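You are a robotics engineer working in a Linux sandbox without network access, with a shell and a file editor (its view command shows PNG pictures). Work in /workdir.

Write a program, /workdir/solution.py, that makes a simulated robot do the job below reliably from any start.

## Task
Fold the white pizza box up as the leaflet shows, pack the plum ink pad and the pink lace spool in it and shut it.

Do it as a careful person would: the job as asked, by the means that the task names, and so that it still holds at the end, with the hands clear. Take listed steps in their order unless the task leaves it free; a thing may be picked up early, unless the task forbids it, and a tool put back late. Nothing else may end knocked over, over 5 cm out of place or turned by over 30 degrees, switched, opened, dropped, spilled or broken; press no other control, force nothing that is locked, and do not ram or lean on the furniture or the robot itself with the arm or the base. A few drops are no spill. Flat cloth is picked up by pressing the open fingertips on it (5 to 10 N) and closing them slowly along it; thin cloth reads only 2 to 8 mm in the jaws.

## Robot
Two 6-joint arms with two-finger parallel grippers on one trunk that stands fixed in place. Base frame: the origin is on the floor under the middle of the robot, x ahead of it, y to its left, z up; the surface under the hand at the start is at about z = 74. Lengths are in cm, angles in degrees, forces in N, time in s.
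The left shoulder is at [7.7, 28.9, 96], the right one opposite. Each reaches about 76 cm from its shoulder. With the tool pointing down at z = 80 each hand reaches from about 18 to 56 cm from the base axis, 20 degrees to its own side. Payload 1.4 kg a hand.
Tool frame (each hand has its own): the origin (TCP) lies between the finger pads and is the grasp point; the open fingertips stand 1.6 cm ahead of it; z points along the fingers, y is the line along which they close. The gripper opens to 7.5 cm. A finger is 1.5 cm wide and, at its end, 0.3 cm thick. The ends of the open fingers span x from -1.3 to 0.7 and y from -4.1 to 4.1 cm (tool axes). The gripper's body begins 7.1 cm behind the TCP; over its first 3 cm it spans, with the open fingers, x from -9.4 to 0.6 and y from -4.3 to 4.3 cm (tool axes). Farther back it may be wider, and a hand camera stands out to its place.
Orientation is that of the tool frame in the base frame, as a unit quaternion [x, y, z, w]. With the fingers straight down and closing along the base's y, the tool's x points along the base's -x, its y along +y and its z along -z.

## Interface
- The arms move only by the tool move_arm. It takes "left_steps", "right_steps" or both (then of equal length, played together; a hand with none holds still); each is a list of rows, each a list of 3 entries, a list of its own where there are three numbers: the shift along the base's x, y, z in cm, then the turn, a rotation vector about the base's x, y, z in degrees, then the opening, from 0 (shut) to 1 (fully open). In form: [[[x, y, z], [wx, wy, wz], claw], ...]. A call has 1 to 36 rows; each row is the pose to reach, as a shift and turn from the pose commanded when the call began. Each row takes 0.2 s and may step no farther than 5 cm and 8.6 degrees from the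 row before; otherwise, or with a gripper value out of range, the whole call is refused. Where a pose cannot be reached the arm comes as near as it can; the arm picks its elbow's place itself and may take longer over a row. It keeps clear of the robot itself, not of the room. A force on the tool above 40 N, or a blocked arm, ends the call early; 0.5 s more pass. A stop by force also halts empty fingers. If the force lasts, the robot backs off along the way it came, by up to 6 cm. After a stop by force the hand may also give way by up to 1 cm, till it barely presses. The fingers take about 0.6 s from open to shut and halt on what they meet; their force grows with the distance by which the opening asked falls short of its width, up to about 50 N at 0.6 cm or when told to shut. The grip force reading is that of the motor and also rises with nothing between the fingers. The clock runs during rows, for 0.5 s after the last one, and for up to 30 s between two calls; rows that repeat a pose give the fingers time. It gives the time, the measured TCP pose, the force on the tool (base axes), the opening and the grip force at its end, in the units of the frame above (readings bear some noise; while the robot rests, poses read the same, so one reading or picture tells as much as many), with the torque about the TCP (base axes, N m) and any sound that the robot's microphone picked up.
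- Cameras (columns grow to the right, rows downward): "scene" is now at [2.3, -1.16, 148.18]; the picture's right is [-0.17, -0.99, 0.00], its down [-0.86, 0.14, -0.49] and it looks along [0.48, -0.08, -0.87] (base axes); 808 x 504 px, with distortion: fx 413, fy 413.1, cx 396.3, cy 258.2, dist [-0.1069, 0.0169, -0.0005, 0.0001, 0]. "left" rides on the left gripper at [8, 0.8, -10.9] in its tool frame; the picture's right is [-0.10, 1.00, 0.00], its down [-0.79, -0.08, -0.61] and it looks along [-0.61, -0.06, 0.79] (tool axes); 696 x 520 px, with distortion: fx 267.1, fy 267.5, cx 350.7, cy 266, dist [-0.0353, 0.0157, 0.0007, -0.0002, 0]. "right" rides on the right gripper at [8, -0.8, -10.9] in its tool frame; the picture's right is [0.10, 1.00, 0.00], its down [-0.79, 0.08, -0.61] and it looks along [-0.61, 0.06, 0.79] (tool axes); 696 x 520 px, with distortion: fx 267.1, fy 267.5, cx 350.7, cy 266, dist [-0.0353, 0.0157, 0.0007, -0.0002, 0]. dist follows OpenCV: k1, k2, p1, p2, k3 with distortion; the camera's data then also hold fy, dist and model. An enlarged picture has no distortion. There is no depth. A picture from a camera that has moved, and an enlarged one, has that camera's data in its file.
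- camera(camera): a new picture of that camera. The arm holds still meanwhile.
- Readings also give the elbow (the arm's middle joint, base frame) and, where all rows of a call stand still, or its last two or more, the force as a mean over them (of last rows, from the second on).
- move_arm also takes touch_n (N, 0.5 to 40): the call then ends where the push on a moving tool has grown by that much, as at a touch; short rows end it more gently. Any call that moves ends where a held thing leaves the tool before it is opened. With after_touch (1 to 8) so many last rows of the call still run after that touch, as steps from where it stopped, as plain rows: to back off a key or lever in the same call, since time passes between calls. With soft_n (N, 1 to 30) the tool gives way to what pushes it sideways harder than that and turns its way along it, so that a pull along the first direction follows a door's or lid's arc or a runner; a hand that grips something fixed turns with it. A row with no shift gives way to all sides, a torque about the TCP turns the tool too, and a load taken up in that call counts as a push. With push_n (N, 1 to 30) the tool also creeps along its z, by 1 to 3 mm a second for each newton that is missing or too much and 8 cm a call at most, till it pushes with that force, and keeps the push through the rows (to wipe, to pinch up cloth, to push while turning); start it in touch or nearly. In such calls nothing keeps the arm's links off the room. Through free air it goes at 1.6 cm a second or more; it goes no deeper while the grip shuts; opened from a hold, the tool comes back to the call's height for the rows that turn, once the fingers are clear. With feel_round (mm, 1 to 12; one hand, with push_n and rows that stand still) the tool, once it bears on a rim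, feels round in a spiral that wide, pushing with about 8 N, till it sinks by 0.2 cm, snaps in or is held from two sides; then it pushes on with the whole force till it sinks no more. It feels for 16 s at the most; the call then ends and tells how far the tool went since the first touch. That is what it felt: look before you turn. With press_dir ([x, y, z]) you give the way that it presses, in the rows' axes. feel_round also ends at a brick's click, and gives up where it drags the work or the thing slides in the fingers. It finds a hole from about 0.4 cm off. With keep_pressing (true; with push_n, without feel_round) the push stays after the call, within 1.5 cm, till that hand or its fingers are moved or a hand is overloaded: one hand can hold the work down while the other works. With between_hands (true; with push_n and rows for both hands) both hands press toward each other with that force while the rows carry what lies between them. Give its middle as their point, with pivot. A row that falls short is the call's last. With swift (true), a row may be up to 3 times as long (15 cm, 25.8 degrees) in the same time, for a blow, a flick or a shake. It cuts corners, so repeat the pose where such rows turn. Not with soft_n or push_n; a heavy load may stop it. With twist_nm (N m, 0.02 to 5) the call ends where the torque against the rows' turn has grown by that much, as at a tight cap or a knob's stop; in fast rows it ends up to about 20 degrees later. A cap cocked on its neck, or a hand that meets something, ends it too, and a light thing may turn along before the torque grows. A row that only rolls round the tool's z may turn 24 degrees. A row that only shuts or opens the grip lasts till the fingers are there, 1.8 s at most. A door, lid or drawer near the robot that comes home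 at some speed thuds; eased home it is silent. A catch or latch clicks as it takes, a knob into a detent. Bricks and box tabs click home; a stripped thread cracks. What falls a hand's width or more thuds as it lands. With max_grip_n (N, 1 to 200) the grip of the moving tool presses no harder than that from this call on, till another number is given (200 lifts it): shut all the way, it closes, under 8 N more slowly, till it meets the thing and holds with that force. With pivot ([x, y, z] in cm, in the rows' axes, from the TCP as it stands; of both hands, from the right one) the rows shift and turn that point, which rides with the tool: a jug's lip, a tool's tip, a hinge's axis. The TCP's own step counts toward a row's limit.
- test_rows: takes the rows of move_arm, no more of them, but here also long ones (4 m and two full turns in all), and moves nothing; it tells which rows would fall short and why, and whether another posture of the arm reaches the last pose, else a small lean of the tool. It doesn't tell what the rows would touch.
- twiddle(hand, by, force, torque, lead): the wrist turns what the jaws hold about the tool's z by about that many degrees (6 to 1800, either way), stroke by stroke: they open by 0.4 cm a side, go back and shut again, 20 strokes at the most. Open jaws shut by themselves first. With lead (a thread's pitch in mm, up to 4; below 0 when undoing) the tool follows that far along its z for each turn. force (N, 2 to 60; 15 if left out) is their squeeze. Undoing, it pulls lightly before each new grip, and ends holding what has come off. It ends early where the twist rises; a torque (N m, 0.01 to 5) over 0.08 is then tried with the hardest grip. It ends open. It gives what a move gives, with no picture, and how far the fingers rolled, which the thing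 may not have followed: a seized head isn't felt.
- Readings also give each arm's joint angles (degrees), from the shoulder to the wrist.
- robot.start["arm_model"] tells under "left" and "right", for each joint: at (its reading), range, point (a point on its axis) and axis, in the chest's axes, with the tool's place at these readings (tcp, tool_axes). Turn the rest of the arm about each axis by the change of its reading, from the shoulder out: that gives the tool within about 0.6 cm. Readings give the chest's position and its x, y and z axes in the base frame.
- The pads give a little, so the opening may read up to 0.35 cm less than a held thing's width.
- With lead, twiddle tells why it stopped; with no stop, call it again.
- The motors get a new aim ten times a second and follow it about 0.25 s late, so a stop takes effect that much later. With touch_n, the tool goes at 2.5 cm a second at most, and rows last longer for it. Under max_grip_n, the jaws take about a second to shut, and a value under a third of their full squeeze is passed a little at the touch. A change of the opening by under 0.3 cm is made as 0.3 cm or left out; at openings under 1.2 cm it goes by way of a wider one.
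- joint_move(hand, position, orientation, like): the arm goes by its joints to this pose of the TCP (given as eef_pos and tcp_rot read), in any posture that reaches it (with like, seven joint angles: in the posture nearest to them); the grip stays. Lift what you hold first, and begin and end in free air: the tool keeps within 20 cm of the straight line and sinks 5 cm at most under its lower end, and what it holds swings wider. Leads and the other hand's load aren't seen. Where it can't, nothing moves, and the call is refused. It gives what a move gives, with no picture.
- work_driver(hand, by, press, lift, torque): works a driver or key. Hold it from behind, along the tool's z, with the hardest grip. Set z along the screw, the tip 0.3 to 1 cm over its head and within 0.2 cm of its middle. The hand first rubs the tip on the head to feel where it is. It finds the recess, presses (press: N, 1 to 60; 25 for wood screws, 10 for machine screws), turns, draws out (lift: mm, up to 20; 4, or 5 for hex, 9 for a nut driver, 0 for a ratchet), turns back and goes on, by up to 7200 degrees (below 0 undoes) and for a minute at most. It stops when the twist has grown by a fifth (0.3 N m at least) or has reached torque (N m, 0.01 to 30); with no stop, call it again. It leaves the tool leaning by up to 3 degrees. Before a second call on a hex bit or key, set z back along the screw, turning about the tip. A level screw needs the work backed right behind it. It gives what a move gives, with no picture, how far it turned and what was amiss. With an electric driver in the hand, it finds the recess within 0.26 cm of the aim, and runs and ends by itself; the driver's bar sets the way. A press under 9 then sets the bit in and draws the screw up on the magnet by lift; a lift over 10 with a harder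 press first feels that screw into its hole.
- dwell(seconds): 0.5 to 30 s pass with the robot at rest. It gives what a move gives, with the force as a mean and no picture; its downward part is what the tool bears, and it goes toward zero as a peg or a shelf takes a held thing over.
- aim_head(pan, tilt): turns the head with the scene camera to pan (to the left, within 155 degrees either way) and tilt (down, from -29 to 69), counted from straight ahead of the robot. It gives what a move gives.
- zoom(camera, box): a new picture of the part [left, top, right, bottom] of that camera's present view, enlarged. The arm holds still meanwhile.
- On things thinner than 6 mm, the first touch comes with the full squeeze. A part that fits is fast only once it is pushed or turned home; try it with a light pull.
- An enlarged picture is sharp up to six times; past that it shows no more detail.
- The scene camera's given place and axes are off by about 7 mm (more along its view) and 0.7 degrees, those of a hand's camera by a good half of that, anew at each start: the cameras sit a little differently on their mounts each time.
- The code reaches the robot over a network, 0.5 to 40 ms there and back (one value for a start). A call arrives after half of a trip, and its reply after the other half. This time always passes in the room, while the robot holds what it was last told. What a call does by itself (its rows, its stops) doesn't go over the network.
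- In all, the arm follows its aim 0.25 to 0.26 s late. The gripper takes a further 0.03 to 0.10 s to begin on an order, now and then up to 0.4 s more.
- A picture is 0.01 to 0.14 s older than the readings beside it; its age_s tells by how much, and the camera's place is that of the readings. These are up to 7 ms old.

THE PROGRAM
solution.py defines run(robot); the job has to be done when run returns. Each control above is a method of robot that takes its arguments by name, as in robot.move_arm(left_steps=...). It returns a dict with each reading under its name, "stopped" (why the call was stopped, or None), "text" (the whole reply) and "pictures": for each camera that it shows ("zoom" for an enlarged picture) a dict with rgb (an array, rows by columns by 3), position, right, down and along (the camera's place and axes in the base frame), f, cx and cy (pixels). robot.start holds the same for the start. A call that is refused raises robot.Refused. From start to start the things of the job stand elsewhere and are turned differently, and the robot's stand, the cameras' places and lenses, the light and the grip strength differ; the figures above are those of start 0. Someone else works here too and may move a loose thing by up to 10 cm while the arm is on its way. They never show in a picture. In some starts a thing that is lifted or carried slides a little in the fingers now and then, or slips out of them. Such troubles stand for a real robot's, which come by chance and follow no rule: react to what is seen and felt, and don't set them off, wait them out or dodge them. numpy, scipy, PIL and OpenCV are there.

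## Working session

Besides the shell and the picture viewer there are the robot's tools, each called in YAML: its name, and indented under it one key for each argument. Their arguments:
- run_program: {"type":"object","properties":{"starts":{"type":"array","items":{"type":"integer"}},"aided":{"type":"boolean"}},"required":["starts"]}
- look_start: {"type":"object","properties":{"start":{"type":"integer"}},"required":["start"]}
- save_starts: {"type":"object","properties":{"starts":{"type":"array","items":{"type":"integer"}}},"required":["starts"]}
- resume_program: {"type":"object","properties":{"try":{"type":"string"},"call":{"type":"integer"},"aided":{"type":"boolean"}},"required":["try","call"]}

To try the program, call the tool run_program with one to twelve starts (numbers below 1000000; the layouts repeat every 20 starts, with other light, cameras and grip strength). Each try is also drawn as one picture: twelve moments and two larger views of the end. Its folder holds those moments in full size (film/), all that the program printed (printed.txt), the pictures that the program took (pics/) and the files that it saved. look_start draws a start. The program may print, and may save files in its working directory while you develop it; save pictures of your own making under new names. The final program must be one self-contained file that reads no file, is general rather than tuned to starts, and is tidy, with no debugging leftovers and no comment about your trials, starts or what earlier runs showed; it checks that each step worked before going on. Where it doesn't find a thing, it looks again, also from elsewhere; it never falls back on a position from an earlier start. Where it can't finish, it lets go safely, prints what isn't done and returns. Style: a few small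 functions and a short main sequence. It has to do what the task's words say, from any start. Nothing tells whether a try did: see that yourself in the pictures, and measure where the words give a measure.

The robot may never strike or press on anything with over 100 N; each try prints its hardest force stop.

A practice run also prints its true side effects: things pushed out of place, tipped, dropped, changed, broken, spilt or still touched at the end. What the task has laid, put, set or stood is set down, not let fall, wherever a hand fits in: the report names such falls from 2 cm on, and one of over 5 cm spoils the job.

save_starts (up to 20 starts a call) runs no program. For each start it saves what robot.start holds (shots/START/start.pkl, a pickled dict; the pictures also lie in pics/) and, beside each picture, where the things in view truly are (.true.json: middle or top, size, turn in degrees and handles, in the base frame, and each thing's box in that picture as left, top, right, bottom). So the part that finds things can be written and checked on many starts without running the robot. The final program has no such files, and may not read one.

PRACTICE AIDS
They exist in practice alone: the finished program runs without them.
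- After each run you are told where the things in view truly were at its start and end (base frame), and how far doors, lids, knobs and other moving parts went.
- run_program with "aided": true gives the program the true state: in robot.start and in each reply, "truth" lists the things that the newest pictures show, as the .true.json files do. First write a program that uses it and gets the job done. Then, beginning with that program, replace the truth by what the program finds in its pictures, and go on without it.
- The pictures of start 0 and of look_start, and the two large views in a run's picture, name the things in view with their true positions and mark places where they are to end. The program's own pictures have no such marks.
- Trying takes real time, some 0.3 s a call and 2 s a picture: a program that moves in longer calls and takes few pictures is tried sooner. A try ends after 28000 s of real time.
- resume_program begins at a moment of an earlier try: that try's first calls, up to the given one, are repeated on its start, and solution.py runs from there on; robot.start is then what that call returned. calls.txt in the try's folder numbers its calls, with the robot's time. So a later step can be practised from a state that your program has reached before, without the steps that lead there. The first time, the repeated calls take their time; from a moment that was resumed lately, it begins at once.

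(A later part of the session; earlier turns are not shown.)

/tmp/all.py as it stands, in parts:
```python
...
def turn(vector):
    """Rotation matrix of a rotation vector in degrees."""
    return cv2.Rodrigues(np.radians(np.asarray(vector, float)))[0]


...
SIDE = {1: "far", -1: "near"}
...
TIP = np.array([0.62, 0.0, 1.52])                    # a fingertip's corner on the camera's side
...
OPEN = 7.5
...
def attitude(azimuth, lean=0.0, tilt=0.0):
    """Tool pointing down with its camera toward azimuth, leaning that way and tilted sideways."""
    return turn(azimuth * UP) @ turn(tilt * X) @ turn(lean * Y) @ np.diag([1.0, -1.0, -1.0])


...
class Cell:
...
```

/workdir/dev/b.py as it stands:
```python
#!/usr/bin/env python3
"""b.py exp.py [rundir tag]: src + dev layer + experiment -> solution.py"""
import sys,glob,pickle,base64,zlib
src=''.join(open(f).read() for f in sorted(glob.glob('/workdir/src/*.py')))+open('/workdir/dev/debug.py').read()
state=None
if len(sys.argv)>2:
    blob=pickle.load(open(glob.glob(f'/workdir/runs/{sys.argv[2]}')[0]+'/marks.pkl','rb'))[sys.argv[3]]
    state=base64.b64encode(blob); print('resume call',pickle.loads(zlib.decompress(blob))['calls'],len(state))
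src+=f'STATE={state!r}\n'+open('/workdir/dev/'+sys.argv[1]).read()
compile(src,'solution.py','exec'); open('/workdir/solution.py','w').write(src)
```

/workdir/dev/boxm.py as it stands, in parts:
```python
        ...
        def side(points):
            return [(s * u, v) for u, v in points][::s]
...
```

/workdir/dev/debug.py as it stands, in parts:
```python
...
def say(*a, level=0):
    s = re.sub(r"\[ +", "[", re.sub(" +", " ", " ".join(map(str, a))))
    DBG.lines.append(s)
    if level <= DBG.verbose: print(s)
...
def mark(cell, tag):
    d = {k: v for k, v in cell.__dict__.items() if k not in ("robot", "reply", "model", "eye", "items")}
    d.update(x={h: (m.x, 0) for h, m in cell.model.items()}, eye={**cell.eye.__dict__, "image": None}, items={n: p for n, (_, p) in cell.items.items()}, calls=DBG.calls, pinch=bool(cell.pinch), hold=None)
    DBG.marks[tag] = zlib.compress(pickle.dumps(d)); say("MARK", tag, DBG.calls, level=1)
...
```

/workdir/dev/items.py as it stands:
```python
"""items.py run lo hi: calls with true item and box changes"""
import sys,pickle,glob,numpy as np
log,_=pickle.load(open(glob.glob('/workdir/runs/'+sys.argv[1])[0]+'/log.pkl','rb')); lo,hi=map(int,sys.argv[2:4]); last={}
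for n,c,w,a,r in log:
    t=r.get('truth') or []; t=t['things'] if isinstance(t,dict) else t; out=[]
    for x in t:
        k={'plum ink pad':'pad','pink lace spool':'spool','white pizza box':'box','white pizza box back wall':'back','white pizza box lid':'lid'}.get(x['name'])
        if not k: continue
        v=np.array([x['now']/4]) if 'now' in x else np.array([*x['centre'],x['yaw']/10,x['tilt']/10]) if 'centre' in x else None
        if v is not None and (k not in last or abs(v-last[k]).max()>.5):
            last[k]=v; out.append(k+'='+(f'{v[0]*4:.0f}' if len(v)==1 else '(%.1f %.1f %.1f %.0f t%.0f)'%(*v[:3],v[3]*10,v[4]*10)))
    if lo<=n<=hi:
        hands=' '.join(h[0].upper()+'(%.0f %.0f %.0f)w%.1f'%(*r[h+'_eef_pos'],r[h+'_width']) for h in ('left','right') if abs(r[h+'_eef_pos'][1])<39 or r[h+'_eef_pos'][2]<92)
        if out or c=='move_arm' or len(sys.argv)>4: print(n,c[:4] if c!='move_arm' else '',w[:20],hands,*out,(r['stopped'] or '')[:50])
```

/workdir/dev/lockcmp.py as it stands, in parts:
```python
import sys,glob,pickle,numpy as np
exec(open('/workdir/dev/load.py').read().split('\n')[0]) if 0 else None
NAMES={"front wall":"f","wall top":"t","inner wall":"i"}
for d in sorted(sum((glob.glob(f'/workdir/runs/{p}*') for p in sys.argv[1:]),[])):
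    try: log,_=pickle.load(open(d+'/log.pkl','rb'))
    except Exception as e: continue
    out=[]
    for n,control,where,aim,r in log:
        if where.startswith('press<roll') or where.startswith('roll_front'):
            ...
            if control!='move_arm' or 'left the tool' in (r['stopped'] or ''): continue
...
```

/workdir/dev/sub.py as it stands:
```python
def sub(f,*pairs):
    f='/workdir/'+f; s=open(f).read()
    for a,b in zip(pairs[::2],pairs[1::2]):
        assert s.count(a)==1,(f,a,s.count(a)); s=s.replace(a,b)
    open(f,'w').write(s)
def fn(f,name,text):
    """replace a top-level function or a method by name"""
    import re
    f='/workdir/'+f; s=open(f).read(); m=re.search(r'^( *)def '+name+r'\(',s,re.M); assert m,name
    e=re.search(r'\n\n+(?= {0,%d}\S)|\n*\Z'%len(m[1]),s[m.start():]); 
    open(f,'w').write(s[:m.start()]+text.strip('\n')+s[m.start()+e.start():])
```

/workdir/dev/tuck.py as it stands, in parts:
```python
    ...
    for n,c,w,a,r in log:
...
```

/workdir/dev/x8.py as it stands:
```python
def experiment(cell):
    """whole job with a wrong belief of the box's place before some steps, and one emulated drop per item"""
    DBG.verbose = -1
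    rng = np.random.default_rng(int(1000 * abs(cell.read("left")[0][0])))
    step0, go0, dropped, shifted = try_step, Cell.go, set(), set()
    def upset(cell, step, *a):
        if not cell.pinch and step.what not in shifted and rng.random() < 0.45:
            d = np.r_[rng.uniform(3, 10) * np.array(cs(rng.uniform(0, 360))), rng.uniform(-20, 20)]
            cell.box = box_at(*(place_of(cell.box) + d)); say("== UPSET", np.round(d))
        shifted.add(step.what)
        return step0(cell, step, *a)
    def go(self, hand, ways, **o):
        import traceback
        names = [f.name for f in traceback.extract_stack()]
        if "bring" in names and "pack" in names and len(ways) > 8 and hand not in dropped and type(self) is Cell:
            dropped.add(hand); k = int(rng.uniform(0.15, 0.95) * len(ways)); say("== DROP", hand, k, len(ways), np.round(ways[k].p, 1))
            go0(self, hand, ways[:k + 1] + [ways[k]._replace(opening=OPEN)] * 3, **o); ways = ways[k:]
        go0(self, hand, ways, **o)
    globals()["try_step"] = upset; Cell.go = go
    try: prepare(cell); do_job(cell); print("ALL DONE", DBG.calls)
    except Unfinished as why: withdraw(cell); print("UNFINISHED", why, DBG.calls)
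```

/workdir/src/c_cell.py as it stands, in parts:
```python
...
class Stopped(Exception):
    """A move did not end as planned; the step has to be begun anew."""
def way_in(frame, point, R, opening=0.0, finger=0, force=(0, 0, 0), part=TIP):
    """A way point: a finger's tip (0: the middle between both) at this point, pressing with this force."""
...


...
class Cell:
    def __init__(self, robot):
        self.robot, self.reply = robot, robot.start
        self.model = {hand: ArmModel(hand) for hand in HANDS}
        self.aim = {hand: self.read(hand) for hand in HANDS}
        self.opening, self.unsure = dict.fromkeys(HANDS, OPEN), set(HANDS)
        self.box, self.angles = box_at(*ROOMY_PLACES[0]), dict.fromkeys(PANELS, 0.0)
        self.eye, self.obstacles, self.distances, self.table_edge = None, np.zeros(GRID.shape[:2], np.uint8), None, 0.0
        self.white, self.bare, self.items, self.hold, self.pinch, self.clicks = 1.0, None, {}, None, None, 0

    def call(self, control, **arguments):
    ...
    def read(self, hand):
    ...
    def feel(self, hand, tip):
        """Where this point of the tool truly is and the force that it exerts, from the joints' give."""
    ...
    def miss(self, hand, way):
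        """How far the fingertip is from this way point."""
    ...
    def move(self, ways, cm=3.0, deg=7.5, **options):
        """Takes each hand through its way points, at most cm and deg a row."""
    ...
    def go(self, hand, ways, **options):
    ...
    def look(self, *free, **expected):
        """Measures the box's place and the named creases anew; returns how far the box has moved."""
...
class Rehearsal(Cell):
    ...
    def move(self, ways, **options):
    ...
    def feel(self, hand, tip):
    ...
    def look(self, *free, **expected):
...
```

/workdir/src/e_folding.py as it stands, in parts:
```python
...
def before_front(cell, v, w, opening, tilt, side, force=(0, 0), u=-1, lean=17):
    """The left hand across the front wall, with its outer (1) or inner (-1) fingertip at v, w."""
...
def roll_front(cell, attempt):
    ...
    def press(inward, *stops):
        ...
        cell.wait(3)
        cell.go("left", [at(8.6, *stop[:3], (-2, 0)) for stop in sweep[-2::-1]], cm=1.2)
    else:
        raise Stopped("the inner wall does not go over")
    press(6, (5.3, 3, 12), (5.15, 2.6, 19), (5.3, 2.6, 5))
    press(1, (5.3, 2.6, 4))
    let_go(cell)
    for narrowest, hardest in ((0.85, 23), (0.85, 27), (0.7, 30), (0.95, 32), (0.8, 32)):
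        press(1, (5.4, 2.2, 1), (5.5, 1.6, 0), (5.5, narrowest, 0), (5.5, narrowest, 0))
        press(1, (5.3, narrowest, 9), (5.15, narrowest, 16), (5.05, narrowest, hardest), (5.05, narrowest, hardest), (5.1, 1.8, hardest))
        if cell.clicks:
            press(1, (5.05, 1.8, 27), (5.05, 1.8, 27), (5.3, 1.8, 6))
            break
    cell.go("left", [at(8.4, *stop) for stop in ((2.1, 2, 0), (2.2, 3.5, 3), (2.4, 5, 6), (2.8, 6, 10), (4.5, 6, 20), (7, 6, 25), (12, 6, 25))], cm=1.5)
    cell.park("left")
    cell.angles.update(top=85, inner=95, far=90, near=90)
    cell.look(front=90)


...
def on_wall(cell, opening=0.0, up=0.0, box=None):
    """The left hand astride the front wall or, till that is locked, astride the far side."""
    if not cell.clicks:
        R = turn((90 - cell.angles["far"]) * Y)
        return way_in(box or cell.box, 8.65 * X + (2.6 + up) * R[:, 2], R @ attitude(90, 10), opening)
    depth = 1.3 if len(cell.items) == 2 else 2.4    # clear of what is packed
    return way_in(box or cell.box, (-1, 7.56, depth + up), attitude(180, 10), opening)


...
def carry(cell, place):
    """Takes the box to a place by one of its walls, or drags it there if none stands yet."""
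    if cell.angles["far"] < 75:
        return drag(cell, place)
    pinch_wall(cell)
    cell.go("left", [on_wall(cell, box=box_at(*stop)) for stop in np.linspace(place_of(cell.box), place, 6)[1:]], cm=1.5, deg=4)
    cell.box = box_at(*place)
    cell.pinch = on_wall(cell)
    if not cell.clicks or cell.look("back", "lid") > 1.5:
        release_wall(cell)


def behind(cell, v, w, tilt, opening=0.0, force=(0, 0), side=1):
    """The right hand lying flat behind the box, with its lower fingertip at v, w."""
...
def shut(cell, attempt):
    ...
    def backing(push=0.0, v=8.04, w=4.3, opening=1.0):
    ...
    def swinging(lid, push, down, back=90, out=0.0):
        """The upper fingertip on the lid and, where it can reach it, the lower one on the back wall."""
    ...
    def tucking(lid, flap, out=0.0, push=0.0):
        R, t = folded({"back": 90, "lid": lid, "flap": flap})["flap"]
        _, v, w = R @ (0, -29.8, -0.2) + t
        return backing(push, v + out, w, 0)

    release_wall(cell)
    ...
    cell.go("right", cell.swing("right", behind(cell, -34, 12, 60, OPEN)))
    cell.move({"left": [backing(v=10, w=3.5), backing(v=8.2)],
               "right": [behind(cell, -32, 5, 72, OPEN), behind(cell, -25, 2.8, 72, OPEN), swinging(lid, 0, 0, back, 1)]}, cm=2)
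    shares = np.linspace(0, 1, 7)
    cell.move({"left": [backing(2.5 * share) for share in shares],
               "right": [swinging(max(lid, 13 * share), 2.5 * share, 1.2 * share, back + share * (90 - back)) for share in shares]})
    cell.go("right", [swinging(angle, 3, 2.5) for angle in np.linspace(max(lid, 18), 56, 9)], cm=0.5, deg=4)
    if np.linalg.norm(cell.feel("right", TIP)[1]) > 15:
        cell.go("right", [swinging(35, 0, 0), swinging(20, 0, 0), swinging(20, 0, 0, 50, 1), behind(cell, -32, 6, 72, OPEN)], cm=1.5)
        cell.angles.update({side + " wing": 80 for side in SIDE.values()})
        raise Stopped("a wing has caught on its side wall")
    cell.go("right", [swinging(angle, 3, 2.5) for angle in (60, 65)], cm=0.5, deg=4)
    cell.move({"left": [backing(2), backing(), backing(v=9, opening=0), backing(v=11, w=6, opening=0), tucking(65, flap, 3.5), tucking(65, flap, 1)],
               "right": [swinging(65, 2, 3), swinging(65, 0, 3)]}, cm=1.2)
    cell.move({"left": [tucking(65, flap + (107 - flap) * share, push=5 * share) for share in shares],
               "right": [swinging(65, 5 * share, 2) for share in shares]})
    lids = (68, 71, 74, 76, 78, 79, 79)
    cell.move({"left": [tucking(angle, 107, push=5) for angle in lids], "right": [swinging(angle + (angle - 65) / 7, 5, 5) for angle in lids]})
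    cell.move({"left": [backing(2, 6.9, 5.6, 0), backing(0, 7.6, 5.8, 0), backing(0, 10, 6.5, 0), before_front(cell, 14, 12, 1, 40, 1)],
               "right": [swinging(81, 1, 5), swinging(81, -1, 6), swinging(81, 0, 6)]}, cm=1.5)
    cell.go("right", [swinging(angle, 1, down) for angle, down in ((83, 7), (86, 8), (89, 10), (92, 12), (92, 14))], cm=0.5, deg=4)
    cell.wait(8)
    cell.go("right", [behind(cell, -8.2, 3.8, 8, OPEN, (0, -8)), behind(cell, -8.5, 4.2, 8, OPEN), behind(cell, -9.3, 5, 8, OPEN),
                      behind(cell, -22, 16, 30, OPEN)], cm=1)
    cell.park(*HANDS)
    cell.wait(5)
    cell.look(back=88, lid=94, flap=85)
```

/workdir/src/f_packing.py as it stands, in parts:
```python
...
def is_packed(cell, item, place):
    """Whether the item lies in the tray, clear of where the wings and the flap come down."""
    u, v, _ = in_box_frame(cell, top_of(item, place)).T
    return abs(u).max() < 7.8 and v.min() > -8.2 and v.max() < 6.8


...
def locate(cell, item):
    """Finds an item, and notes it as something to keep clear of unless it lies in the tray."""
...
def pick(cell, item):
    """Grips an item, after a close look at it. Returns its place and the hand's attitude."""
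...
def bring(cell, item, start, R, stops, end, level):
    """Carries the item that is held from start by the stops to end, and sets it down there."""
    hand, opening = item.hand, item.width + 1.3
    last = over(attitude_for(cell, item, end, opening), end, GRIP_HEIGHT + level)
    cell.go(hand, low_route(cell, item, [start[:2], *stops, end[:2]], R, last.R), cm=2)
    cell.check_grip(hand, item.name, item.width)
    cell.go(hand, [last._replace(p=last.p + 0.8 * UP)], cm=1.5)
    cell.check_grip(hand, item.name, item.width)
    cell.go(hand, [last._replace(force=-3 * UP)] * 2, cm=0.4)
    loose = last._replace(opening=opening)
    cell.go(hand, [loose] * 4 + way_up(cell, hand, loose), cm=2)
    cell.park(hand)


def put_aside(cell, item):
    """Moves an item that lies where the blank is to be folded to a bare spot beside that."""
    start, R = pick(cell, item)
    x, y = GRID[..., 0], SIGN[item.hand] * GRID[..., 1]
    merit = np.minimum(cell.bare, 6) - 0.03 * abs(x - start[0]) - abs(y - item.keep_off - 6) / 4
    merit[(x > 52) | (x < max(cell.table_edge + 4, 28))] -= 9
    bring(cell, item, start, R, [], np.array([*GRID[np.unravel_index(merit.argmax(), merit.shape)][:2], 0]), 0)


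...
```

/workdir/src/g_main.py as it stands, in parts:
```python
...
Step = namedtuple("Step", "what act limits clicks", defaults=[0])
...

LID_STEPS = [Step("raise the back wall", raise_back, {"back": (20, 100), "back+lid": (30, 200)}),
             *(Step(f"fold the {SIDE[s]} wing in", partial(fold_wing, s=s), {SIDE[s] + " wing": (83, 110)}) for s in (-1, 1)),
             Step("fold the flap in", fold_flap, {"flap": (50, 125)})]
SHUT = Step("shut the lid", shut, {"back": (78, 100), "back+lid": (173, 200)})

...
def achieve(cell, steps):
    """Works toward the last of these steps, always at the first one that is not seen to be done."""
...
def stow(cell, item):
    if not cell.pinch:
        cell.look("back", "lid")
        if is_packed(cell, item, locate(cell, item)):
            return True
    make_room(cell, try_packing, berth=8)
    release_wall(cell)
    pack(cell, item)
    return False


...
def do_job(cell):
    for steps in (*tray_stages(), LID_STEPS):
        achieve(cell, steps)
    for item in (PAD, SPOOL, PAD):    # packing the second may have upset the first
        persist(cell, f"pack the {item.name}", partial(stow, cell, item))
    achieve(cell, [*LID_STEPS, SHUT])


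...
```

```bash
cd /workdir; cat > /tmp/e1.py <<'EOF'
exec(open('/workdir/dev/sub.py').read())
sub('src/e_folding.py',
'''        press(1, (5.4, 2.2, 1), (5.5, 1.6, 0), (5.5, narrowest, 0), (5.5, narrowest, 0))
        press(1, (5.3, narrowest, 9), (5.15, narrowest, 16), (5.05, narrowest, hardest), (5.05, narrowest, hardest), (5.1, 1.8, hardest))
        if cell.clicks:
            press(1, (5.05, 1.8, 27), (5.05, 1.8, 27), (5.3, 1.8, 6))
            break
''','''        with suppress(Stopped):    # a stop by force only ends this press
            press(1, (5.4, 2.2, 1), (5.5, 1.6, 0), (5.5, narrowest, 0), (5.5, narrowest, 0))
            press(1, (5.3, narrowest, 9), (5.15, narrowest, 16), (5.05, narrowest, hardest), (5.05, narrowest, hardest), (5.1, 1.8, hardest))
            if cell.clicks:
                press(1, (5.05, 1.8, 27), (5.05, 1.8, 27), (5.3, 1.8, 6))
        if cell.clicks:
            break
''',
'''astride the far side."""
    if not cell.clicks:
        R = turn((90 - cell.angles["far"]) * Y)
        return way_in(box or cell.box, 8.65 * X + (2.6 + up) * R[:, 2], R @ attitude(90, 10), opening)
''','''astride the near side."""
    if not cell.clicks:
        R = turn((cell.angles["near"] - 90) * Y)
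        return way_in(box or cell.box, (2.6 + up) * R[:, 2] - 8.65 * X, R @ attitude(90, 10), opening)
''',
'''or drags it there if none stands yet."""
    if cell.angles["far"] < 75:''','''or drags it there till the near side stands."""
    if cell.angles["near"] < 75:''',
'''        _, v, w = R @ (0, -29.8, -0.2) + t
        return backing(push, v + out, w, 0)
''','''        _, v, w = R @ (0, -np.interp(flap, (60, 107), (30.1, 30.4)), -0.2) + t
        return backing(push, v + out, max(w, 5.5), 0)

    def give_up(why, lid, **angles):
        cell.move({"left": [backing(v=11, w=9), before_front(cell, 14, 12, 1, 40, 1)],
                   "right": [swinging(lid, 0, 0), swinging(lid / 2, 0, 0), swinging(lid / 2, 0, 0, 50, 1), behind(cell, -32, 6, 72, OPEN)]}, cm=1.5)
        cell.angles.update(back=50, lid=0.7 * lid, **angles)
        raise Stopped(why)
''',
'''        cell.go("right", [swinging(35, 0, 0), swinging(20, 0, 0), swinging(20, 0, 0, 50, 1), behind(cell, -32, 6, 72, OPEN)], cm=1.5)
        cell.angles.update({side + " wing": 80 for side in SIDE.values()})
        raise Stopped("a wing has caught on its side wall")
''','''        give_up("a wing has caught on its side wall", 35, **{side + " wing": 80 for side in SIDE.values()})
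''',
'tucking(65, flap, 3.5), tucking(65, flap, 1)]','tucking(65, flap, 3.5), tucking(65, flap, 1)]',
'''    cell.move({"left": [backing(2, 6.9, 5.6, 0)''','''    if cell.miss("left", tucking(79, 107)) > 1.5 or np.linalg.norm(cell.feel("right", TIP)[1]) > 19:
        give_up("the flap has caught on the front wall", 62)
    cell.move({"left": [backing(2, 6.9, 5.6, 0)''',
'''    cell.look(back=88, lid=94, flap=85)''','''    cell.look(back=88, lid=94, flap=85)
    if cell.angles["back"] < 70:    # it has sprung open, and was looked for too far from where it is
        cell.look(back=52, lid=54, flap=55)''')
sub('src/f_packing.py','abs(u).max() < 7.8 and v.min() > -8.2 and v.max() < 6.8','abs(u).max() < 7.4 and v.min() > -8.2 and v.max() < 6.2',
'''    start, R = pick(cell, item)
    u, v, _ =''','''    cell.in_hand = None
    start, R = pick(cell, item)
    u, v, _ =''',
'''    hand, opening = item.hand, item.width + 1.3
''','''    hand, opening, cell.in_hand = item.hand, item.width + 1.3, item
''',
'''    loose = last._replace(opening=opening)
''','''    loose, cell.in_hand = last._replace(opening=opening), None
''')
sub('src/c_cell.py','''        self.white, self.bare, self.items, self.hold, self.pinch, self.clicks = 1.0, None, {}, None, None, 0
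''','''        self.white, self.bare, self.items, self.clicks = 1.0, None, {}, 0
        self.hold = self.pinch = self.in_hand = None
''')
sub('src/g_main.py','''LID_STEPS = [Step("raise the back wall", raise_back, {"back": (20, 100), "back+lid": (30, 200)}),
             *(Step(f"fold the {SIDE[s]} wing in", partial(fold_wing, s=s), {SIDE[s] + " wing": (83, 110)}) for s in (-1, 1)),
''','''WING_STEPS = [Step(f"fold the {SIDE[s]} wing in", partial(fold_wing, s=s), {SIDE[s] + " wing": (83, 110)}) for s in (-1, 1)]
LID_STEPS = [Step("raise the back wall", raise_back, {"back": (20, 100), "back+lid": (30, 200)}), *WING_STEPS,
''','(173, 200)','(175, 200)','achieve(cell, [*LID_STEPS, SHUT])','achieve(cell, [*WING_STEPS, SHUT])',
'''        if is_packed(cell, item, locate(cell, item)):
            return True
''','''        if is_packed(cell, item, locate(cell, item)) and cell.in_hand is not item:    # what slipped in is set down anew
            return True
''')
sub('dev/debug.py','pinch=bool(cell.pinch), hold=None)','pinch=bool(cell.pinch), hold=None, in_hand=None)')
EOF
python3 /tmp/e1.py; sed -n '/^def shut/,$p' src/e_folding.py | head -75; grep -n "clicks" src/*.py | cut -c1-150
```

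```text
def shut(cell, attempt):
    """The right hand swings back wall and lid over; the left backs the tray, then tucks the flap in."""
    def backing(push=0.0, v=8.04, w=4.3, opening=1.0):
        return before_front(cell, v, w, opening, 65, 1, (-push, 0), 0, 12)

    def swinging(lid, push, down, back=90, out=0.0):
        """The upper fingertip on the lid and, where it can reach it, the lower one on the back wall."""
        (cb, nb), (c, n) = cs(back), cs(lid)
        tilt = math.degrees(math.acos(-(0.14 - 0.14 * c + 1.14 * n) / OPEN)) - lid + 90 - back
        lower = np.array([-7.9 - 3.66 * cb - 0.14 * nb, 0.14 + 3.66 * nb - 0.14 * cb])
        hinge, normal = outside_lid(back, lid, 0, 0.3)
        behind_wall = (lower + OPEN * np.array(cs(72)) - hinge) @ normal / normal[0] if tilt > 72 else 0
        return behind(cell, lower[0] - behind_wall - out, lower[1], min(tilt, 72), OPEN, (push, -down))

    def tucking(lid, flap, out=0.0, push=0.0):
        R, t = folded({"back": 90, "lid": lid, "flap": flap})["flap"]
        _, v, w = R @ (0, -np.interp(flap, (60, 107), (30.1, 30.4)), -0.2) + t
        return backing(push, v + out, max(w, 5.5), 0)

    def give_up(why, lid, **angles):
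        cell.move({"left": [backing(v=11, w=9), before_front(cell, 14, 12, 1, 40, 1)],
                   "right": [swinging(lid, 0, 0), swinging(lid / 2, 0, 0), swinging(lid / 2, 0, 0, 50, 1), behind(cell, -32, 6, 72, OPEN)]}, cm=1.5)
        cell.angles.update(back=50, lid=0.7 * lid, **angles)
        raise Stopped(why)

    release_wall(cell)
    back, lid, flap = min(cell.angles["back"], 80), np.clip(cell.angles["lid"], 2, 55), min(cell.angles["flap"], 65)
    cell.go("left", cell.swing("left", before_front(cell, 12, 9, 1, 40, 1, u=0, lean=12)))
    cell.make_sure()
    cell.go("right", cell.swing("right", behind(cell, -34, 12, 60, OPEN)))
    cell.move({"left": [backing(v=10, w=3.5), backing(v=8.2)],
               "right": [behind(cell, -32, 5, 72, OPEN), behind(cell, -25, 2.8, 72, OPEN), swinging(lid, 0, 0, back, 1)]}, cm=2)
    shares = np.linspace(0, 1, 7)
    cell.move({"left": [backing(2.5 * share) for share in shares],
               "right": [swinging(max(lid, 13 * share), 2.5 * share, 1.2 * share, back + share * (90 - back)) for share in shares]})
    cell.go("right", [swinging(angle, 3, 2.5) for angle in np.linspace(max(lid, 18), 56, 9)], cm=0.5, deg=4)
    if np.linalg.norm(cell.feel("right", TIP)[1]) > 15:
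        give_up("a wing has caught on its side wall", 35, **{side + " wing": 80 for side in SIDE.values()})
    cell.go("right", [swinging(angle, 3, 2.5) for angle in (60, 65)], cm=0.5, deg=4)
    cell.move({"left": [backing(2), backing(), backing(v=9, opening=0), backing(v=11, w=6, opening=0), tucking(65, flap, 3.5), tucking(65, flap, 1)],
               "right": [swinging(65, 2, 3), swinging(65, 0, 3)]}, cm=1.2)
    cell.move({"left": [tucking(65, flap + (107 - flap) * share, push=5 * share) for share in shares],
               "right": [swinging(65, 5 * share, 2) for share in shares]})
    lids = (68, 71, 74, 76, 78, 79, 79)
    cell.move({"left": [tucking(angle, 107, push=5) for angle in lids], "right": [swinging(angle + (angle - 65) / 7, 5, 5) for angle in lids]})
    if cell.miss("left", tucking(79, 107)) > 1.5 or np.linalg.norm(cell.feel("right", TIP)[1]) > 19:
        give_up("the flap has caught on the front wall", 62)
    cell.move({"left": [backing(2, 6.9, 5.6, 0), backing(0, 7.6, 5.8, 0), backing(0, 10, 6.5, 0), before_front(cell, 14, 12, 1, 40, 1)],
               "right": [swinging(81, 1, 5), swinging(81, -1, 6), swinging(81, 0, 6)]}, cm=1.5)
    cell.go("right", [swinging(angle, 1, down) for angle, down in ((83, 7), (86, 8), (89, 10), (92, 12), (92, 14))], cm=0.5, deg=4)
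    cell.wait(8)
    cell.go("right", [behind(cell, -8.2, 3.8, 8, OPEN, (0, -8)), behind(cell, -8.5, 4.2, 8, OPEN), behind(cell, -9.3, 5, 8, OPEN),
                      behind(cell, -22, 16, 30, OPEN)], cm=1)
    cell.park(*HANDS)
    cell.wait(5)
    cell.look(back=88, lid=94, flap=85)
    if cell.angles["back"] < 70:    # it has sprung open, and was looked for too far from where it is
        cell.look(back=52, lid=54, flap=55)
src/c_cell.py:40:        self.white, self.bare, self.items, self.clicks = 1.0, None, {}, 0
src/c_cell.py:48:        self.clicks += self.reply["text"].count("click")
src/e_folding.py:220:            if cell.clicks:
src/e_folding.py:222:        if cell.clicks:
src/e_folding.py:265:    if not cell.clicks:
src/e_folding.py:277:        if cell.clicks:
src/e_folding.py:299:    if not cell.clicks or cell.look("back", "lid") > 1.5:
src/g_main.py:5:Step = namedtuple("Step", "what act limits clicks", defaults=[0])
src/g_main.py:20:           Step("lock the inner wall", roll_front, {"front": (84, 96)}, clicks=1)]
src/g_main.py:54:    return cell.clicks >= step.clicks and all(low <= sum(cell.angles[name] for name in names.split("+")) <= high
```

```bash
cd /workdir; python3 - <<'EOF'
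s=open('dev/x8.py').read()
s=s.replace('rng.random() < 0.45','rng.random() < 0.15 and "shut" not in step.what')
s=s.replace('''    globals()["try_step"] = upset;''','''    miss0, forced = Cell.miss, []
    def miss(self, hand, way):
        import traceback
        if traceback.extract_stack()[-2].name == "shut" and type(self) is Cell and not forced:
            forced.append(1); say("== FORCED tuck failure; real miss", round(miss0(self, hand, way), 1)); return 9
        return miss0(self, hand, way)
    Cell.miss = miss
    globals()["try_step"] = upset;''')
open('dev/x8.py','w').write(s)
EOF
timeout 550 python3 dev/room.py 'shut|lock|near side' 'far' 21 | tail; python3 dev/b.py x8.py; cp -r src bak/src_097
```

```text
far table 21
   crease the near side    44 9 9                     
   stand the near side up  =                          
   lock the inner wall     =                          
   shut the lid            =                          
```

run_program:
  starts: [33,35,45,46]
  aided: true

```text
start 33: the program ran to its end; ended at 1278 s after 492 calls; force stops 0; side effects: none; picture: runs/097_start33/film.png
truly, at the start (base frame, cm): white pizza box middle [42.5, -7.5, 74.1], turned -163.0 degrees; plum ink pad middle [46.6, 20.8, 74.8], turned -114.0 degrees; white pizza box inside top [42.6, -7.7, 74.3], turned -163.0 degrees; pink lace spool middle [49.4, -49.7, 74.9], turned -99.0 degrees; white pizza box right front ear middle [29.0, -0.6, 74.1], turned to -0.0 degrees (shut 90.0, open 0.0); white pizza box inner wall middle [38.0, 7.6, 74.1], turned to 0.0 degrees (shut 90.0, open 0.0); white pizza box wall top middle [38.8, 5.0, 74.1], turned to -0.0 degrees (shut 90.0, open 0.0); white pizza box front wall middle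 [39.6, 2.4, 74.1], turned to -0.0 degrees (shut 90.0, open 0.0); white pizza box right side middle [31.9, -10.7, 74.1], turned to 0.0 degrees (shut 90.0, open 0.0); white pizza box left front ear middle [50.1, 5.7, 74.1], turned to -0.0 degrees (shut 90.0, open 0.0); white pizza box right back ear middle [34.9, -20.5, 74.1], turned to 0.0 degrees (shut 90.0, open 0.0); white pizza box left side middle [53.2, -4.3, 74.1], turned to 0.0 degrees (shut 90.0, open 0.0); white pizza box right lid wing middle [38.8, -29.9, 74.1], turned to 0.0 degrees (shut 90.0, open 0.0); white pizza box back wall middle [45.5, -17.4, 74.1], turned to -0.0 degrees (shut 90.0, open 0.0); white pizza box lid flap middle [51.0, -35.7, 74.1], turned to 0.0 degrees (shut 90.0, open 0.0); white pizza box left back ear middle [56.1, -14.2, 74.1], turned to 0.0 degrees (shut 90.0, open 0.0)
truly, at the end (base frame, cm): white pizza box middle [41.6, 8.5, 74.1], turned -176.0 degrees; plum ink pad middle [44.0, 10.9, 75.1], turned -86.0 degrees; white pizza box wall top middle [41.1, 16.1, 79.0], turned to 88.1 degrees (shut 90.0, open 0.0); white pizza box front wall middle [41.0, 16.4, 76.6], turned to 89.5 degrees (shut 90.0, open 0.0); white pizza box inner wall middle [41.1, 15.8, 76.6], turned to 92.5 degrees (shut 90.0, open 0.0); white pizza box lid flap middle [41.1, 15.3, 76.3], turned to 83.1 degrees (shut 90.0, open 0.0); white pizza box right side middle [33.0, 7.9, 76.6], turned to 90.8 degrees (shut 90.0, open 0.0); white pizza box right lid wing middle [33.5, 7.4, 76.8], turned to 91.3 degrees (shut 90.0, open 0.0); white pizza box lid middle [41.7, 7.8, 78.6], turned to 95.0 degrees (shut 90.0, open 0.0); pink t-shirt middle [66.5, 40.7, 76.2], its own corners (two of the hem,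 then the upper outer ends) [[68.8, 35.6, 74.3], [65.9, 41.1, 74.2], [72.7, 43.9, 74.1], [55.0, 36.3, 74.1]], the middle of its top edge [63.0, 45.2, 74.2], 22% lying open; white pizza box left side middle [50.2, 9.2, 76.6], turned to 91.5 degrees (shut 90.0, open 0.0); white pizza box left lid wing middle [49.8, 8.7, 76.8], turned to 91.1 degrees (shut 90.0, open 0.0)
truly, parts that move: white pizza box right front ear turns from 90 (shut) to 0 (open) degrees: -0 at the start, -51.9 to 152 on the way, 89.6 at the end; white pizza box inner wall turns from 90 (shut) to 0 (open) degrees: 0 at the start, 0 to 110 on the way, 92.5 at the end; white pizza box wall top turns from 90 (shut) to 0 (open) degrees: -0 at the start, -0.1 to 97.7 on the way, 88.1 at the end; white pizza box front wall turns from 90 (shut) to 0 (open) degrees: -0 at the start, -2.6 to 91.7 on the way, 89.5 at the end; white pizza box right side turns from 90 (shut) to 0 (open) degrees: 0 at the start, 0 to 152.7 on the way, 90.8 at the end; white pizza box left front ear turns from 90 (shut) to 0 (open) degrees: -0 at the start, -73.3 to 152.6 on the way, 89.6 at the end; white pizza box right back ear turns from 90 (shut) to 0 (open) degrees: 0 at the start, -51.8 to 152.3 on the way, 90.2 at the end; white pizza box left side turns from 90 (shut) to 0 (open) degrees: 0 at the start, 0 to 159.2 on the way, 91.5 at the end
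ALL DONE 492

start 35: the program ran to its end; ended at 1414 s after 535 calls; force stops 0; side effects: none; picture: runs/097_start35/film.png
truly, at the start (base frame, cm): white pizza box middle [26.8, 3.4, 74.1], turned -161.0 degrees; plum ink pad middle [32.6, 37.9, 74.8], turned -57.0 degrees; white pizza box inside top [26.9, 3.3, 74.3], turned -161.0 degrees; pink lace spool middle [37.7, -35.1, 74.9], turned -106.0 degrees; white pizza box left front ear middle [33.9, 16.9, 74.1], turned to -0.0 degrees (shut 90.0, open 0.0); white pizza box lid middle [33.3, -15.6, 74.1], turned to 0.0 degrees (shut 90.0, open 0.0); white pizza box back wall middle [30.2, -6.3, 74.1], turned to -0.0 degrees (shut 90.0, open 0.0); white pizza box left side middle [37.3, 7.0, 74.1], turned to 0.0 degrees (shut 90.0, open 0.0); white pizza box right lid wing middle [23.9, -19.2, 74.1], turned to 0.0 degrees (shut 90.0, open 0.0); white pizza box right back ear middle [19.7, -9.9, 74.1], turned to 0.0 degrees (shut 90.0, open 0.0); white pizza box left lid wing middle [42.9, -12.7, 74.1], turned to 0.0 degrees (shut 90.0, open 0.0); white pizza box front wall middle [23.5, 13.2, 74.1], turned to -0.0 degrees (shut 90.0, open 0.0); white pizza box wall top middle [22.6, 15.8, 74.1], turned to -0.0 degrees (shut 90.0, open 0.0); white pizza box left back ear middle [40.6, -2.7, 74.1], turned to 0.0 degrees (shut 90.0, open 0.0); white pizza box lid flap middle [36.4, -24.5, 74.1], turned to 0.0 degrees (shut 90.0, open 0.0); white pizza box inner wall middle [21.7, 18.3, 74.1], turned to 0.0 degrees (shut 90.0, open 0.0)
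truly, at the end (base frame, cm): white pizza box middle [47.8, 6.1, 74.1], turned -180.0 degrees; plum ink pad middle [50.5, 8.4, 75.1], turned 91.0 degrees; white pizza box inside top [47.8, 5.9, 74.3], turned -180.0 degrees; pink t-shirt middle [51.5, 55.7, 76.2], its own corners (two of the hem, then the upper outer ends) [[53.8, 50.6, 74.3], [50.9, 56.1, 74.2], [57.7, 58.9, 74.1], [40.0, 51.3, 74.1]], the middle of its top edge [48.0, 60.2, 74.2], 22% lying open; white pizza box wall top middle [47.8, 13.7, 79.0], turned to 82.1 degrees (shut 90.0, open 0.0); white pizza box front wall middle [47.8, 14.0, 76.6], turned to 89.5 degrees (shut 90.0, open 0.0); white pizza box inner wall middle [47.8, 13.3, 76.7], turned to 97.0 degrees (shut 90.0, open 0.0); white pizza box lid flap middle [47.8, 12.9, 76.5], turned to 85.4 degrees (shut 90.0, open 0.0); white pizza box right side middle [39.2, 6.0, 76.6], turned to 91.5 degrees (shut 90.0, open 0.0); white pizza box right lid wing middle [39.7, 5.6, 76.9], turned to 91.9 degrees (shut 90.0, open 0.0); white pizza box lid middle [47.8, 5.4, 78.7], turned to 94.4 degrees (shut 90.0, open 0.0)
truly, parts that move: white pizza box left front ear turns from 90 (shut) to 0 (open) degrees: -0 at the start, -70 to 152.7 on the way, 89.6 at the end; white pizza box lid turns from 90 (shut) to 0 (open) degrees: 0 at the start, -0.5 to 94.4 on the way, 94.4 at the end; white pizza box back wall turns from 90 (shut) to 0 (open) degrees: -0 at the start, -1.3 to 90.6 on the way, 87.5 at the end; white pizza box left side turns from 90 (shut) to 0 (open) degrees: 0 at the start, 0 to 158.1 on the way, 91.5 at the end; white pizza box right lid wing turns from 90 (shut) to 0 (open) degrees: 0 at the start, 0 to 154.4 on the way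, 91.9 at the end; white pizza box right back ear turns from 90 (shut) to 0 (open) degrees: 0 at the start, -69.1 to 152.7 on the way, 90.1 at the end; white pizza box left lid wing turns from 90 (shut) to 0 (open) degrees: 0 at the start, -1.2 to 154.6 on the way, 92 at the end; white pizza box front wall turns from 90 (shut) to 0 (open) degrees: -0 at the start, -1.7 to 91.4 on the way, 89.5 at the end
ALL DONE 535

start 45: the program ran to its end; ended at 1402 s after 548 calls; force stops 0; side effects: none; picture: runs/097_start45/film.png
truly, at the start (base frame, cm): white pizza box middle [45.8, 4.9, 74.1], turned -164.0 degrees; plum ink pad middle [49.7, 37.6, 74.8], turned -108.0 degrees; white pizza box inside top [45.8, 4.7, 74.3], turned -164.0 degrees; pink lace spool middle [46.2, -35.1, 74.9], turned -99.0 degrees; white pizza box right back ear middle [37.9, -8.0, 74.1], turned to 0.0 degrees (shut 90.0, open 0.0); white pizza box right lid wing middle [41.6, -17.5, 74.1], turned to 0.0 degrees (shut 90.0, open 0.0); white pizza box right side middle [35.1, 1.9, 74.1], turned to 0.0 degrees (shut 90.0, open 0.0); white pizza box back wall middle [48.6, -5.1, 74.1], turned to -0.0 degrees (shut 90.0, open 0.0); white pizza box lid middle [51.2, -14.5, 74.1], turned to 0.0 degrees (shut 90.0, open 0.0); white pizza box right front ear middle [32.3, 12.0, 74.1], turned to -0.0 degrees (shut 90.0, open 0.0); white pizza box lid flap middle [53.7, -23.5, 74.1], turned to 0.0 degrees (shut 90.0, open 0.0); white pizza box front wall middle [43.0, 14.8, 74.1], turned to -0.0 degrees (shut 90.0, open 0.0); white pizza box left back ear middle [59.2, -2.0, 74.1], turned to 0.0 degrees (shut 90.0, open 0.0); white pizza box left lid wing middle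 [60.9, -12.1, 74.1], turned to 0.0 degrees (shut 90.0, open 0.0); white pizza box wall top middle [42.3, 17.5, 74.1], turned to -0.0 degrees (shut 90.0, open 0.0); white pizza box left side middle [56.5, 7.9, 74.1], turned to 0.0 degrees (shut 90.0, open 0.0)
truly, at the end (base frame, cm): white pizza box middle [42.3, 7.6, 74.1], turned -176.0 degrees; plum ink pad middle [44.5, 10.0, 75.1], turned 94.0 degrees; white pizza box inside top [42.3, 7.4, 74.3], turned -176.0 degrees; white pizza box wall top middle [41.8, 15.2, 79.0], turned to 85.6 degrees (shut 90.0, open 0.0); white pizza box front wall middle [41.7, 15.5, 76.6], turned to 89.4 degrees (shut 90.0, open 0.0); white pizza box inner wall middle [41.8, 14.8, 76.6], turned to 93.6 degrees (shut 90.0, open 0.0); white pizza box lid flap middle [41.8, 14.3, 76.3], turned to 84.6 degrees (shut 90.0, open 0.0); white pizza box right side middle [33.7, 7.0, 76.6], turned to 91.1 degrees (shut 90.0, open 0.0); white pizza box right lid wing middle [34.2, 6.6, 76.8], turned to 91.8 degrees (shut 90.0, open 0.0); white pizza box lid middle [42.3, 6.9, 78.6], turned to 95.0 degrees (shut 90.0, open 0.0); pink t-shirt middle [66.5, 55.7, 76.2], its own corners (two of the hem, then the upper outer ends) [[68.8, 50.7, 74.3], [65.9, 56.1, 74.2], [72.7, 59.0, 74.1], [55.0, 51.3, 74.1]], the middle of its top edge [63.0, 60.3, 74.2], 22% lying open; white pizza box left side middle [50.9, 8.2, 76.6], turned to 91.3 degrees (shut 90.0, open 0.0); white pizza box left lid wing middle [50.4, 7.7, 76.8], turned to 91.6 degrees (shut 90.0, open 0.0)
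truly, parts that move: white pizza box right back ear turns from 90 (shut) to 0 (open) degrees: 0 at the start, -55.6 to 151.5 on the way, 90.1 at the end; white pizza box right lid wing turns from 90 (shut) to 0 (open) degrees: 0 at the start, 0 to 155 on the way, 91.8 at the end; white pizza box right side turns from 90 (shut) to 0 (open) degrees: 0 at the start, 0 to 153.7 on the way, 91.1 at the end; white pizza box back wall turns from 90 (shut) to 0 (open) degrees: -0 at the start, -6.7 to 90.6 on the way, 87.5 at the end; white pizza box lid turns from 90 (shut) to 0 (open) degrees: 0 at the start, -0.9 to 95 on the way, 95 at the end; white pizza box right front ear turns from 90 (shut) to 0 (open) degrees: -0 at the start, -55.6 to 152.2 on the way, 89.6 at the end; white pizza box lid flap turns from 90 (shut) to 0 (open) degrees: 0 at the start, -15.2 to 126.3 on the way, 84.6 at the end; white pizza box front wall turns from 90 (shut) to 0 (open) degrees: -0 at the start, -2.3 to 91.5 on the way, 89.4 at the end
ALL DONE 548

start 46: the program ran to its end; ended at 1289 s after 535 calls; force stops 0; side effects: kit lace on the floor; kit lace was dropped, not set down; pink lace spool was let fall 75 cm into its place; picture: runs/097_start46/film.png
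truly, at the start (base frame, cm): white pizza box middle [51.1, 12.4, 74.1], turned -169.0 degrees; plum ink pad middle [57.1, 42.5, 74.8], turned -116.0 degrees; white pizza box inside top [51.2, 12.2, 74.3], turned -169.0 degrees; pink lace spool middle [50.6, -30.6, 74.9], turned -113.0 degrees; white pizza box right front ear middle [38.3, 20.5, 74.1], turned to -0.0 degrees (shut 90.0, open 0.0); white pizza box right side middle [40.3, 10.2, 74.1], turned to 0.0 degrees (shut 90.0, open 0.0); white pizza box front wall middle [49.1, 22.5, 74.1], turned to -0.0 degrees (shut 90.0, open 0.0); white pizza box wall top middle [48.6, 25.2, 74.1], turned to -0.0 degrees (shut 90.0, open 0.0); white pizza box inner wall middle [48.1, 27.8, 74.1], turned to 0.0 degrees (shut 90.0, open 0.0); white pizza box right back ear middle [42.3, 0.1, 74.1], turned to 0.0 degrees (shut 90.0, open 0.0); white pizza box left front ear middle [59.9, 24.8, 74.1], turned to -0.0 degrees (shut 90.0, open 0.0); white pizza box back wall middle [53.2, 2.2, 74.1], turned to -0.0 degrees (shut 90.0, open 0.0); white pizza box left side middle [62.0, 14.5, 74.1], turned to 0.0 degrees (shut 90.0, open 0.0); white pizza box right lid wing middle [45.3, -9.6, 74.1], turned to 0.0 degrees (shut 90.0, open 0.0); white pizza box left back ear middle [64.0, 4.5, 74.1], turned to 0.0 degrees (shut 90.0, open 0.0); white pizza box lid middle [55.1, -7.4, 74.1], turned to 0.0 degrees (shut 90.0, open 0.0)
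truly, at the end (base frame, cm): white pizza box middle [45.2, 5.4, 74.1], turned -173.0 degrees; plum ink pad middle [47.3, 8.2, 75.1], turned 98.0 degrees; white pizza box inside top [45.2, 5.3, 74.3], turned -173.0 degrees; pink lace spool middle [30.1, 0.2, 0.9], turned -93.0 degrees; white pizza box lid flap middle [48.0, -16.7, 88.9], turned to 61.1 degrees (shut 90.0, open 0.0); white pizza box right lid wing middle [39.2, -11.6, 83.7], turned to 93.2 degrees (shut 90.0, open 0.0); white pizza box lid middle [47.3, -11.6, 82.1], turned to 0.0 degrees (shut 90.0, open 0.0); white pizza box wall top middle [44.3, 13.0, 79.0], turned to 89.0 degrees (shut 90.0, open 0.0); white pizza box front wall middle [44.2, 13.3, 76.6], turned to 89.4 degrees (shut 90.0, open 0.0); white pizza box inner wall middle [44.3, 12.6, 76.6], turned to 90.1 degrees (shut 90.0, open 0.0); white pizza box left lid wing middle [55.3, -9.6, 83.7], turned to 91.7 degrees (shut 90.0, open 0.0); white pizza box right side middle [36.6, 4.4, 76.6], turned to 90.5 degrees (shut 90.0, open 0.0); white pizza box right back ear middle [40.3, -2.8, 76.5], turned to 89.8 degrees (shut 90.0, open 0.0)
truly, parts that move: white pizza box right front ear turns from 90 (shut) to 0 (open) degrees: -0 at the start, -47.6 to 153 on the way, 89.6 at the end; white pizza box right side turns from 90 (shut) to 0 (open) degrees: 0 at the start, 0 to 151.4 on the way, 90.5 at the end; white pizza box front wall turns from 90 (shut) to 0 (open) degrees: -0 at the start, -0.4 to 91.4 on the way, 89.4 at the end; white pizza box wall top turns from 90 (shut) to 0 (open) degrees: -0 at the start, -0.1 to 97.2 on the way, 89 at the end; white pizza box inner wall turns from 90 (shut) to 0 (open) degrees: 0 at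 the start, 0 to 110.5 on the way, 90.1 at the end; white pizza box right back ear turns from 90 (shut) to 0 (open) degrees: 0 at the start, -47.5 to 152.8 on the way, 89.8 at the end; white pizza box left front ear turns from 90 (shut) to 0 (open) degrees: -0 at the start, -72.5 to 153.5 on the way, 89.6 at the end; white pizza box back wall turns from 90 (shut) to 0 (open) degrees: -0 at the start, -1.5 to 90.5 on the way, 40.8 at the end
UNFINISHED pack the pink lace spool 535
```

```bash
cd /workdir; for r in runs/097_*; do echo $r; grep "==\|Stopped\|STOP" $r/trace.txt | grep -v "left the tool" | cut -c1-170 | tail -n +6 | grep "NOT DONE\|Stopped\|STOP\|DROP\|FORCED\|pack\|shut"; done; python3 dev/tuck.py 097
```

```text
runs/097_start33
Stopped: the box has been moved
== fold the far back ear in #230-237 at [40. 2. 8.] fbe=-42 NOT DONE
== DROP left 8 25 [46.3 31.1 79.2]
Stopped: the plum ink pad is not in the fingers
== pack the plum ink pad #379-411
== DROP right 25 53 [28.6 -22.8 80.2]
Stopped: the pink lace spool is not in the fingers
== pack the pink lace spool #411-446
== pack the plum ink pad #446-448
== FORCED tuck failure; real miss 0.2
Stopped: the flap has caught on the front wall
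== shut the lid #448-475 at [41. 7. 5.] back=66 lid=116/88 NOT DONE
== shut the lid #475-492 at [41. 8. 5.] back=88 lid=91/95 
runs/097_start35
== crease the far side #102-120 at [36. 5. 12.] far=8 NOT DONE
#176 raise_side<upset STOP ["right hand out of reach, approached as far as the arm can: row 24 (row 24: the arm would meet the robot's body; short by 0.4 cm and 0.0 degre
Stopped: out of reach, approached as far as the arm can: row 24 (row 
== stand the near side up #171-183 at [36. 5. 11.] near=31 NOT DONE
Stopped: the box has been moved
== fold the near front ear in #235-242 at [38. 2. 7.] nfe=-36/-37 NOT DONE
== DROP left 18 24 [42.4 13.8 82.2]
Stopped: the plum ink pad is not in the fingers
== pack the plum ink pad #414-456
== DROP right 31 41 [28.1 -1.2 80.6]
Stopped: the pink lace spool is not in the fingers
== pack the pink lace spool #456-500
== pack the plum ink pad #500-502
== FORCED tuck failure; real miss 0.5
Stopped: the flap has caught on the front wall
== shut the lid #502-518 at [47. 5. -1.] back=53 lid=37/39 NOT DONE
== shut the lid #518-535 at [47. 6. 0.] back=88 lid=94/94 
runs/097_start45
== crease the far side #114-134 at [41. 6. 8.] far=7 NOT DONE
== DROP left 18 26 [44.9 16.4 82.2]
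Stopped: the plum ink pad is not in the fingers
== pack the plum ink pad #401-469
== DROP right 18 44 [29.5 -22.9 79.6]
Stopped: the pink lace spool is not in the fingers
== pack the pink lace spool #469-504
== pack the plum ink pad #504-506
== FORCED tuck failure; real miss 0.2
Stopped: the flap has caught on the front wall
== shut the lid #506-531 at [42. 6. 2.] back=81 lid=94/84 NOT DONE
== shut the lid #531-548 at [42. 7. 4.] back=88 lid=95/95 
runs/097_start46
Stopped: the box has been moved
== fold the far front ear in #232-239 at [40. 6. -6.] ffe=-41/-40 NOT DONE
Stopped: the box has been moved
== fold the near front ear in #255-262 at [40. 6. -6.] nfe=-22/-25 NOT DONE
Stopped: the box has been moved
== fold the near back ear in #301-308 at [40. 4. -5.] nbe=-23/-25 NOT DONE
== DROP left 8 24 [51. 27.3 79.2]
Stopped: the plum ink pad is not in the fingers
== pack the plum ink pad #440-472
== DROP right 32 44 [29.9 -2.6 79.4]
Stopped: the pink lace spool is not in the fingers
Stopped: the pink lace spool is not in sight
Stopped: the pink lace spool is not in sight
Stopped: the pink lace spool is not in sight
Stopped: the pink lace spool is not in sight
097_start33 90/69/61 tip(8.9,9.7) r2.4 e(9.0,7.6) F2/3 | 85/74/92 tip(6.2,8.8) r1.4 e(6.8,6.4) F8/6 | 87/88/90 tip(6.6,5.7) r0.5 e(6.9,2.3) F7/10
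097_start35 90/65/60 tip(8.9,10.0) r3.3 e(8.8,8.8) F6/4 | 90/65/106 tip(6.0,8.7) r2.5 e(6.1,7.3) F7/5 | 90/75/134 tip(6.3,5.8) r2.6 e(4.6,5.3) F3/8
097_start45 90/69/59 tip(8.9,9.8) r2.5 e(9.0,7.8) F1/2 | 85/74/96 tip(6.2,8.9) r1.3 e(6.5,6.3) F8/7 | 88/85/105 tip(6.7,5.6) r1.2 e(6.1,2.9) F6/11
```

```bash
cd /workdir; python3 dev/items.py 097_start46 420 535 | grep "spool=\|box=" | cut -c1-150; python3 dev/lockcmp.py 097
```

```text
421  carry<make_room<upse L(42 17 78)w0.9 box=(40.5 10.9 74.2 166 t0) 
432  carry<make_room<upse L(42 17 77)w0.9 box=(42.0 10.4 74.1 179 t0) 
442  carry<make_room<stow L(44 11 77)w0.9 box=(45.2 5.4 74.1 -173 t0) 
480  bring<pack<stow R(30 -3 80)w7.5 spool=(30.1 0.2 0.9 -93 t0) 
097_start33 s13w3.1:91/93/44 P11w2.6:91/97/55 P7w2.5:91/98/55 P4w1.0:90/70/106 P23w1.8:90/69/107 P5w1.0:90/70/109 P24w1.7:90/69/110 P5w0.9:90/70/110 P26w1.8:91/90/90* P5w1.8:89/90/89
097_start35 s30w3.3:91/65/49 s1w4.8:79/37/37 s10w3.0:90/67/78 P8w2.5:89/73/82 P5w2.5:89/72/83 P5w0.9:90/69/111 P24w1.7:90/70/106 P1w0.9:90/67/113 P28w1.7:90/70/107 P5w0.9:90/66/114 P29w1.7:90/70/108 P3w0.9:90/66/114 P28w1.7:91/89/90* P1w1.8:89/89/90
097_start45 s26w3.2:91/62/57 s2w4.8:78/43/32 s12w3.0:91/86/58 P6w2.7:91/94/58 P2w2.6:90/95/58 P6w0.9:90/71/109 P20w1.8:91/90/90* P4w1.8:89/90/90
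097_start46 s30w3.2:91/65/50 s3w4.8:77/42/30 s12w2.9:90/90/54 P8w2.5:90/97/56 P2w2.5:90/97/56 P2w0.8:90/70/110 P19w1.8:91/90/90* P0w1.9:89/90/90
```

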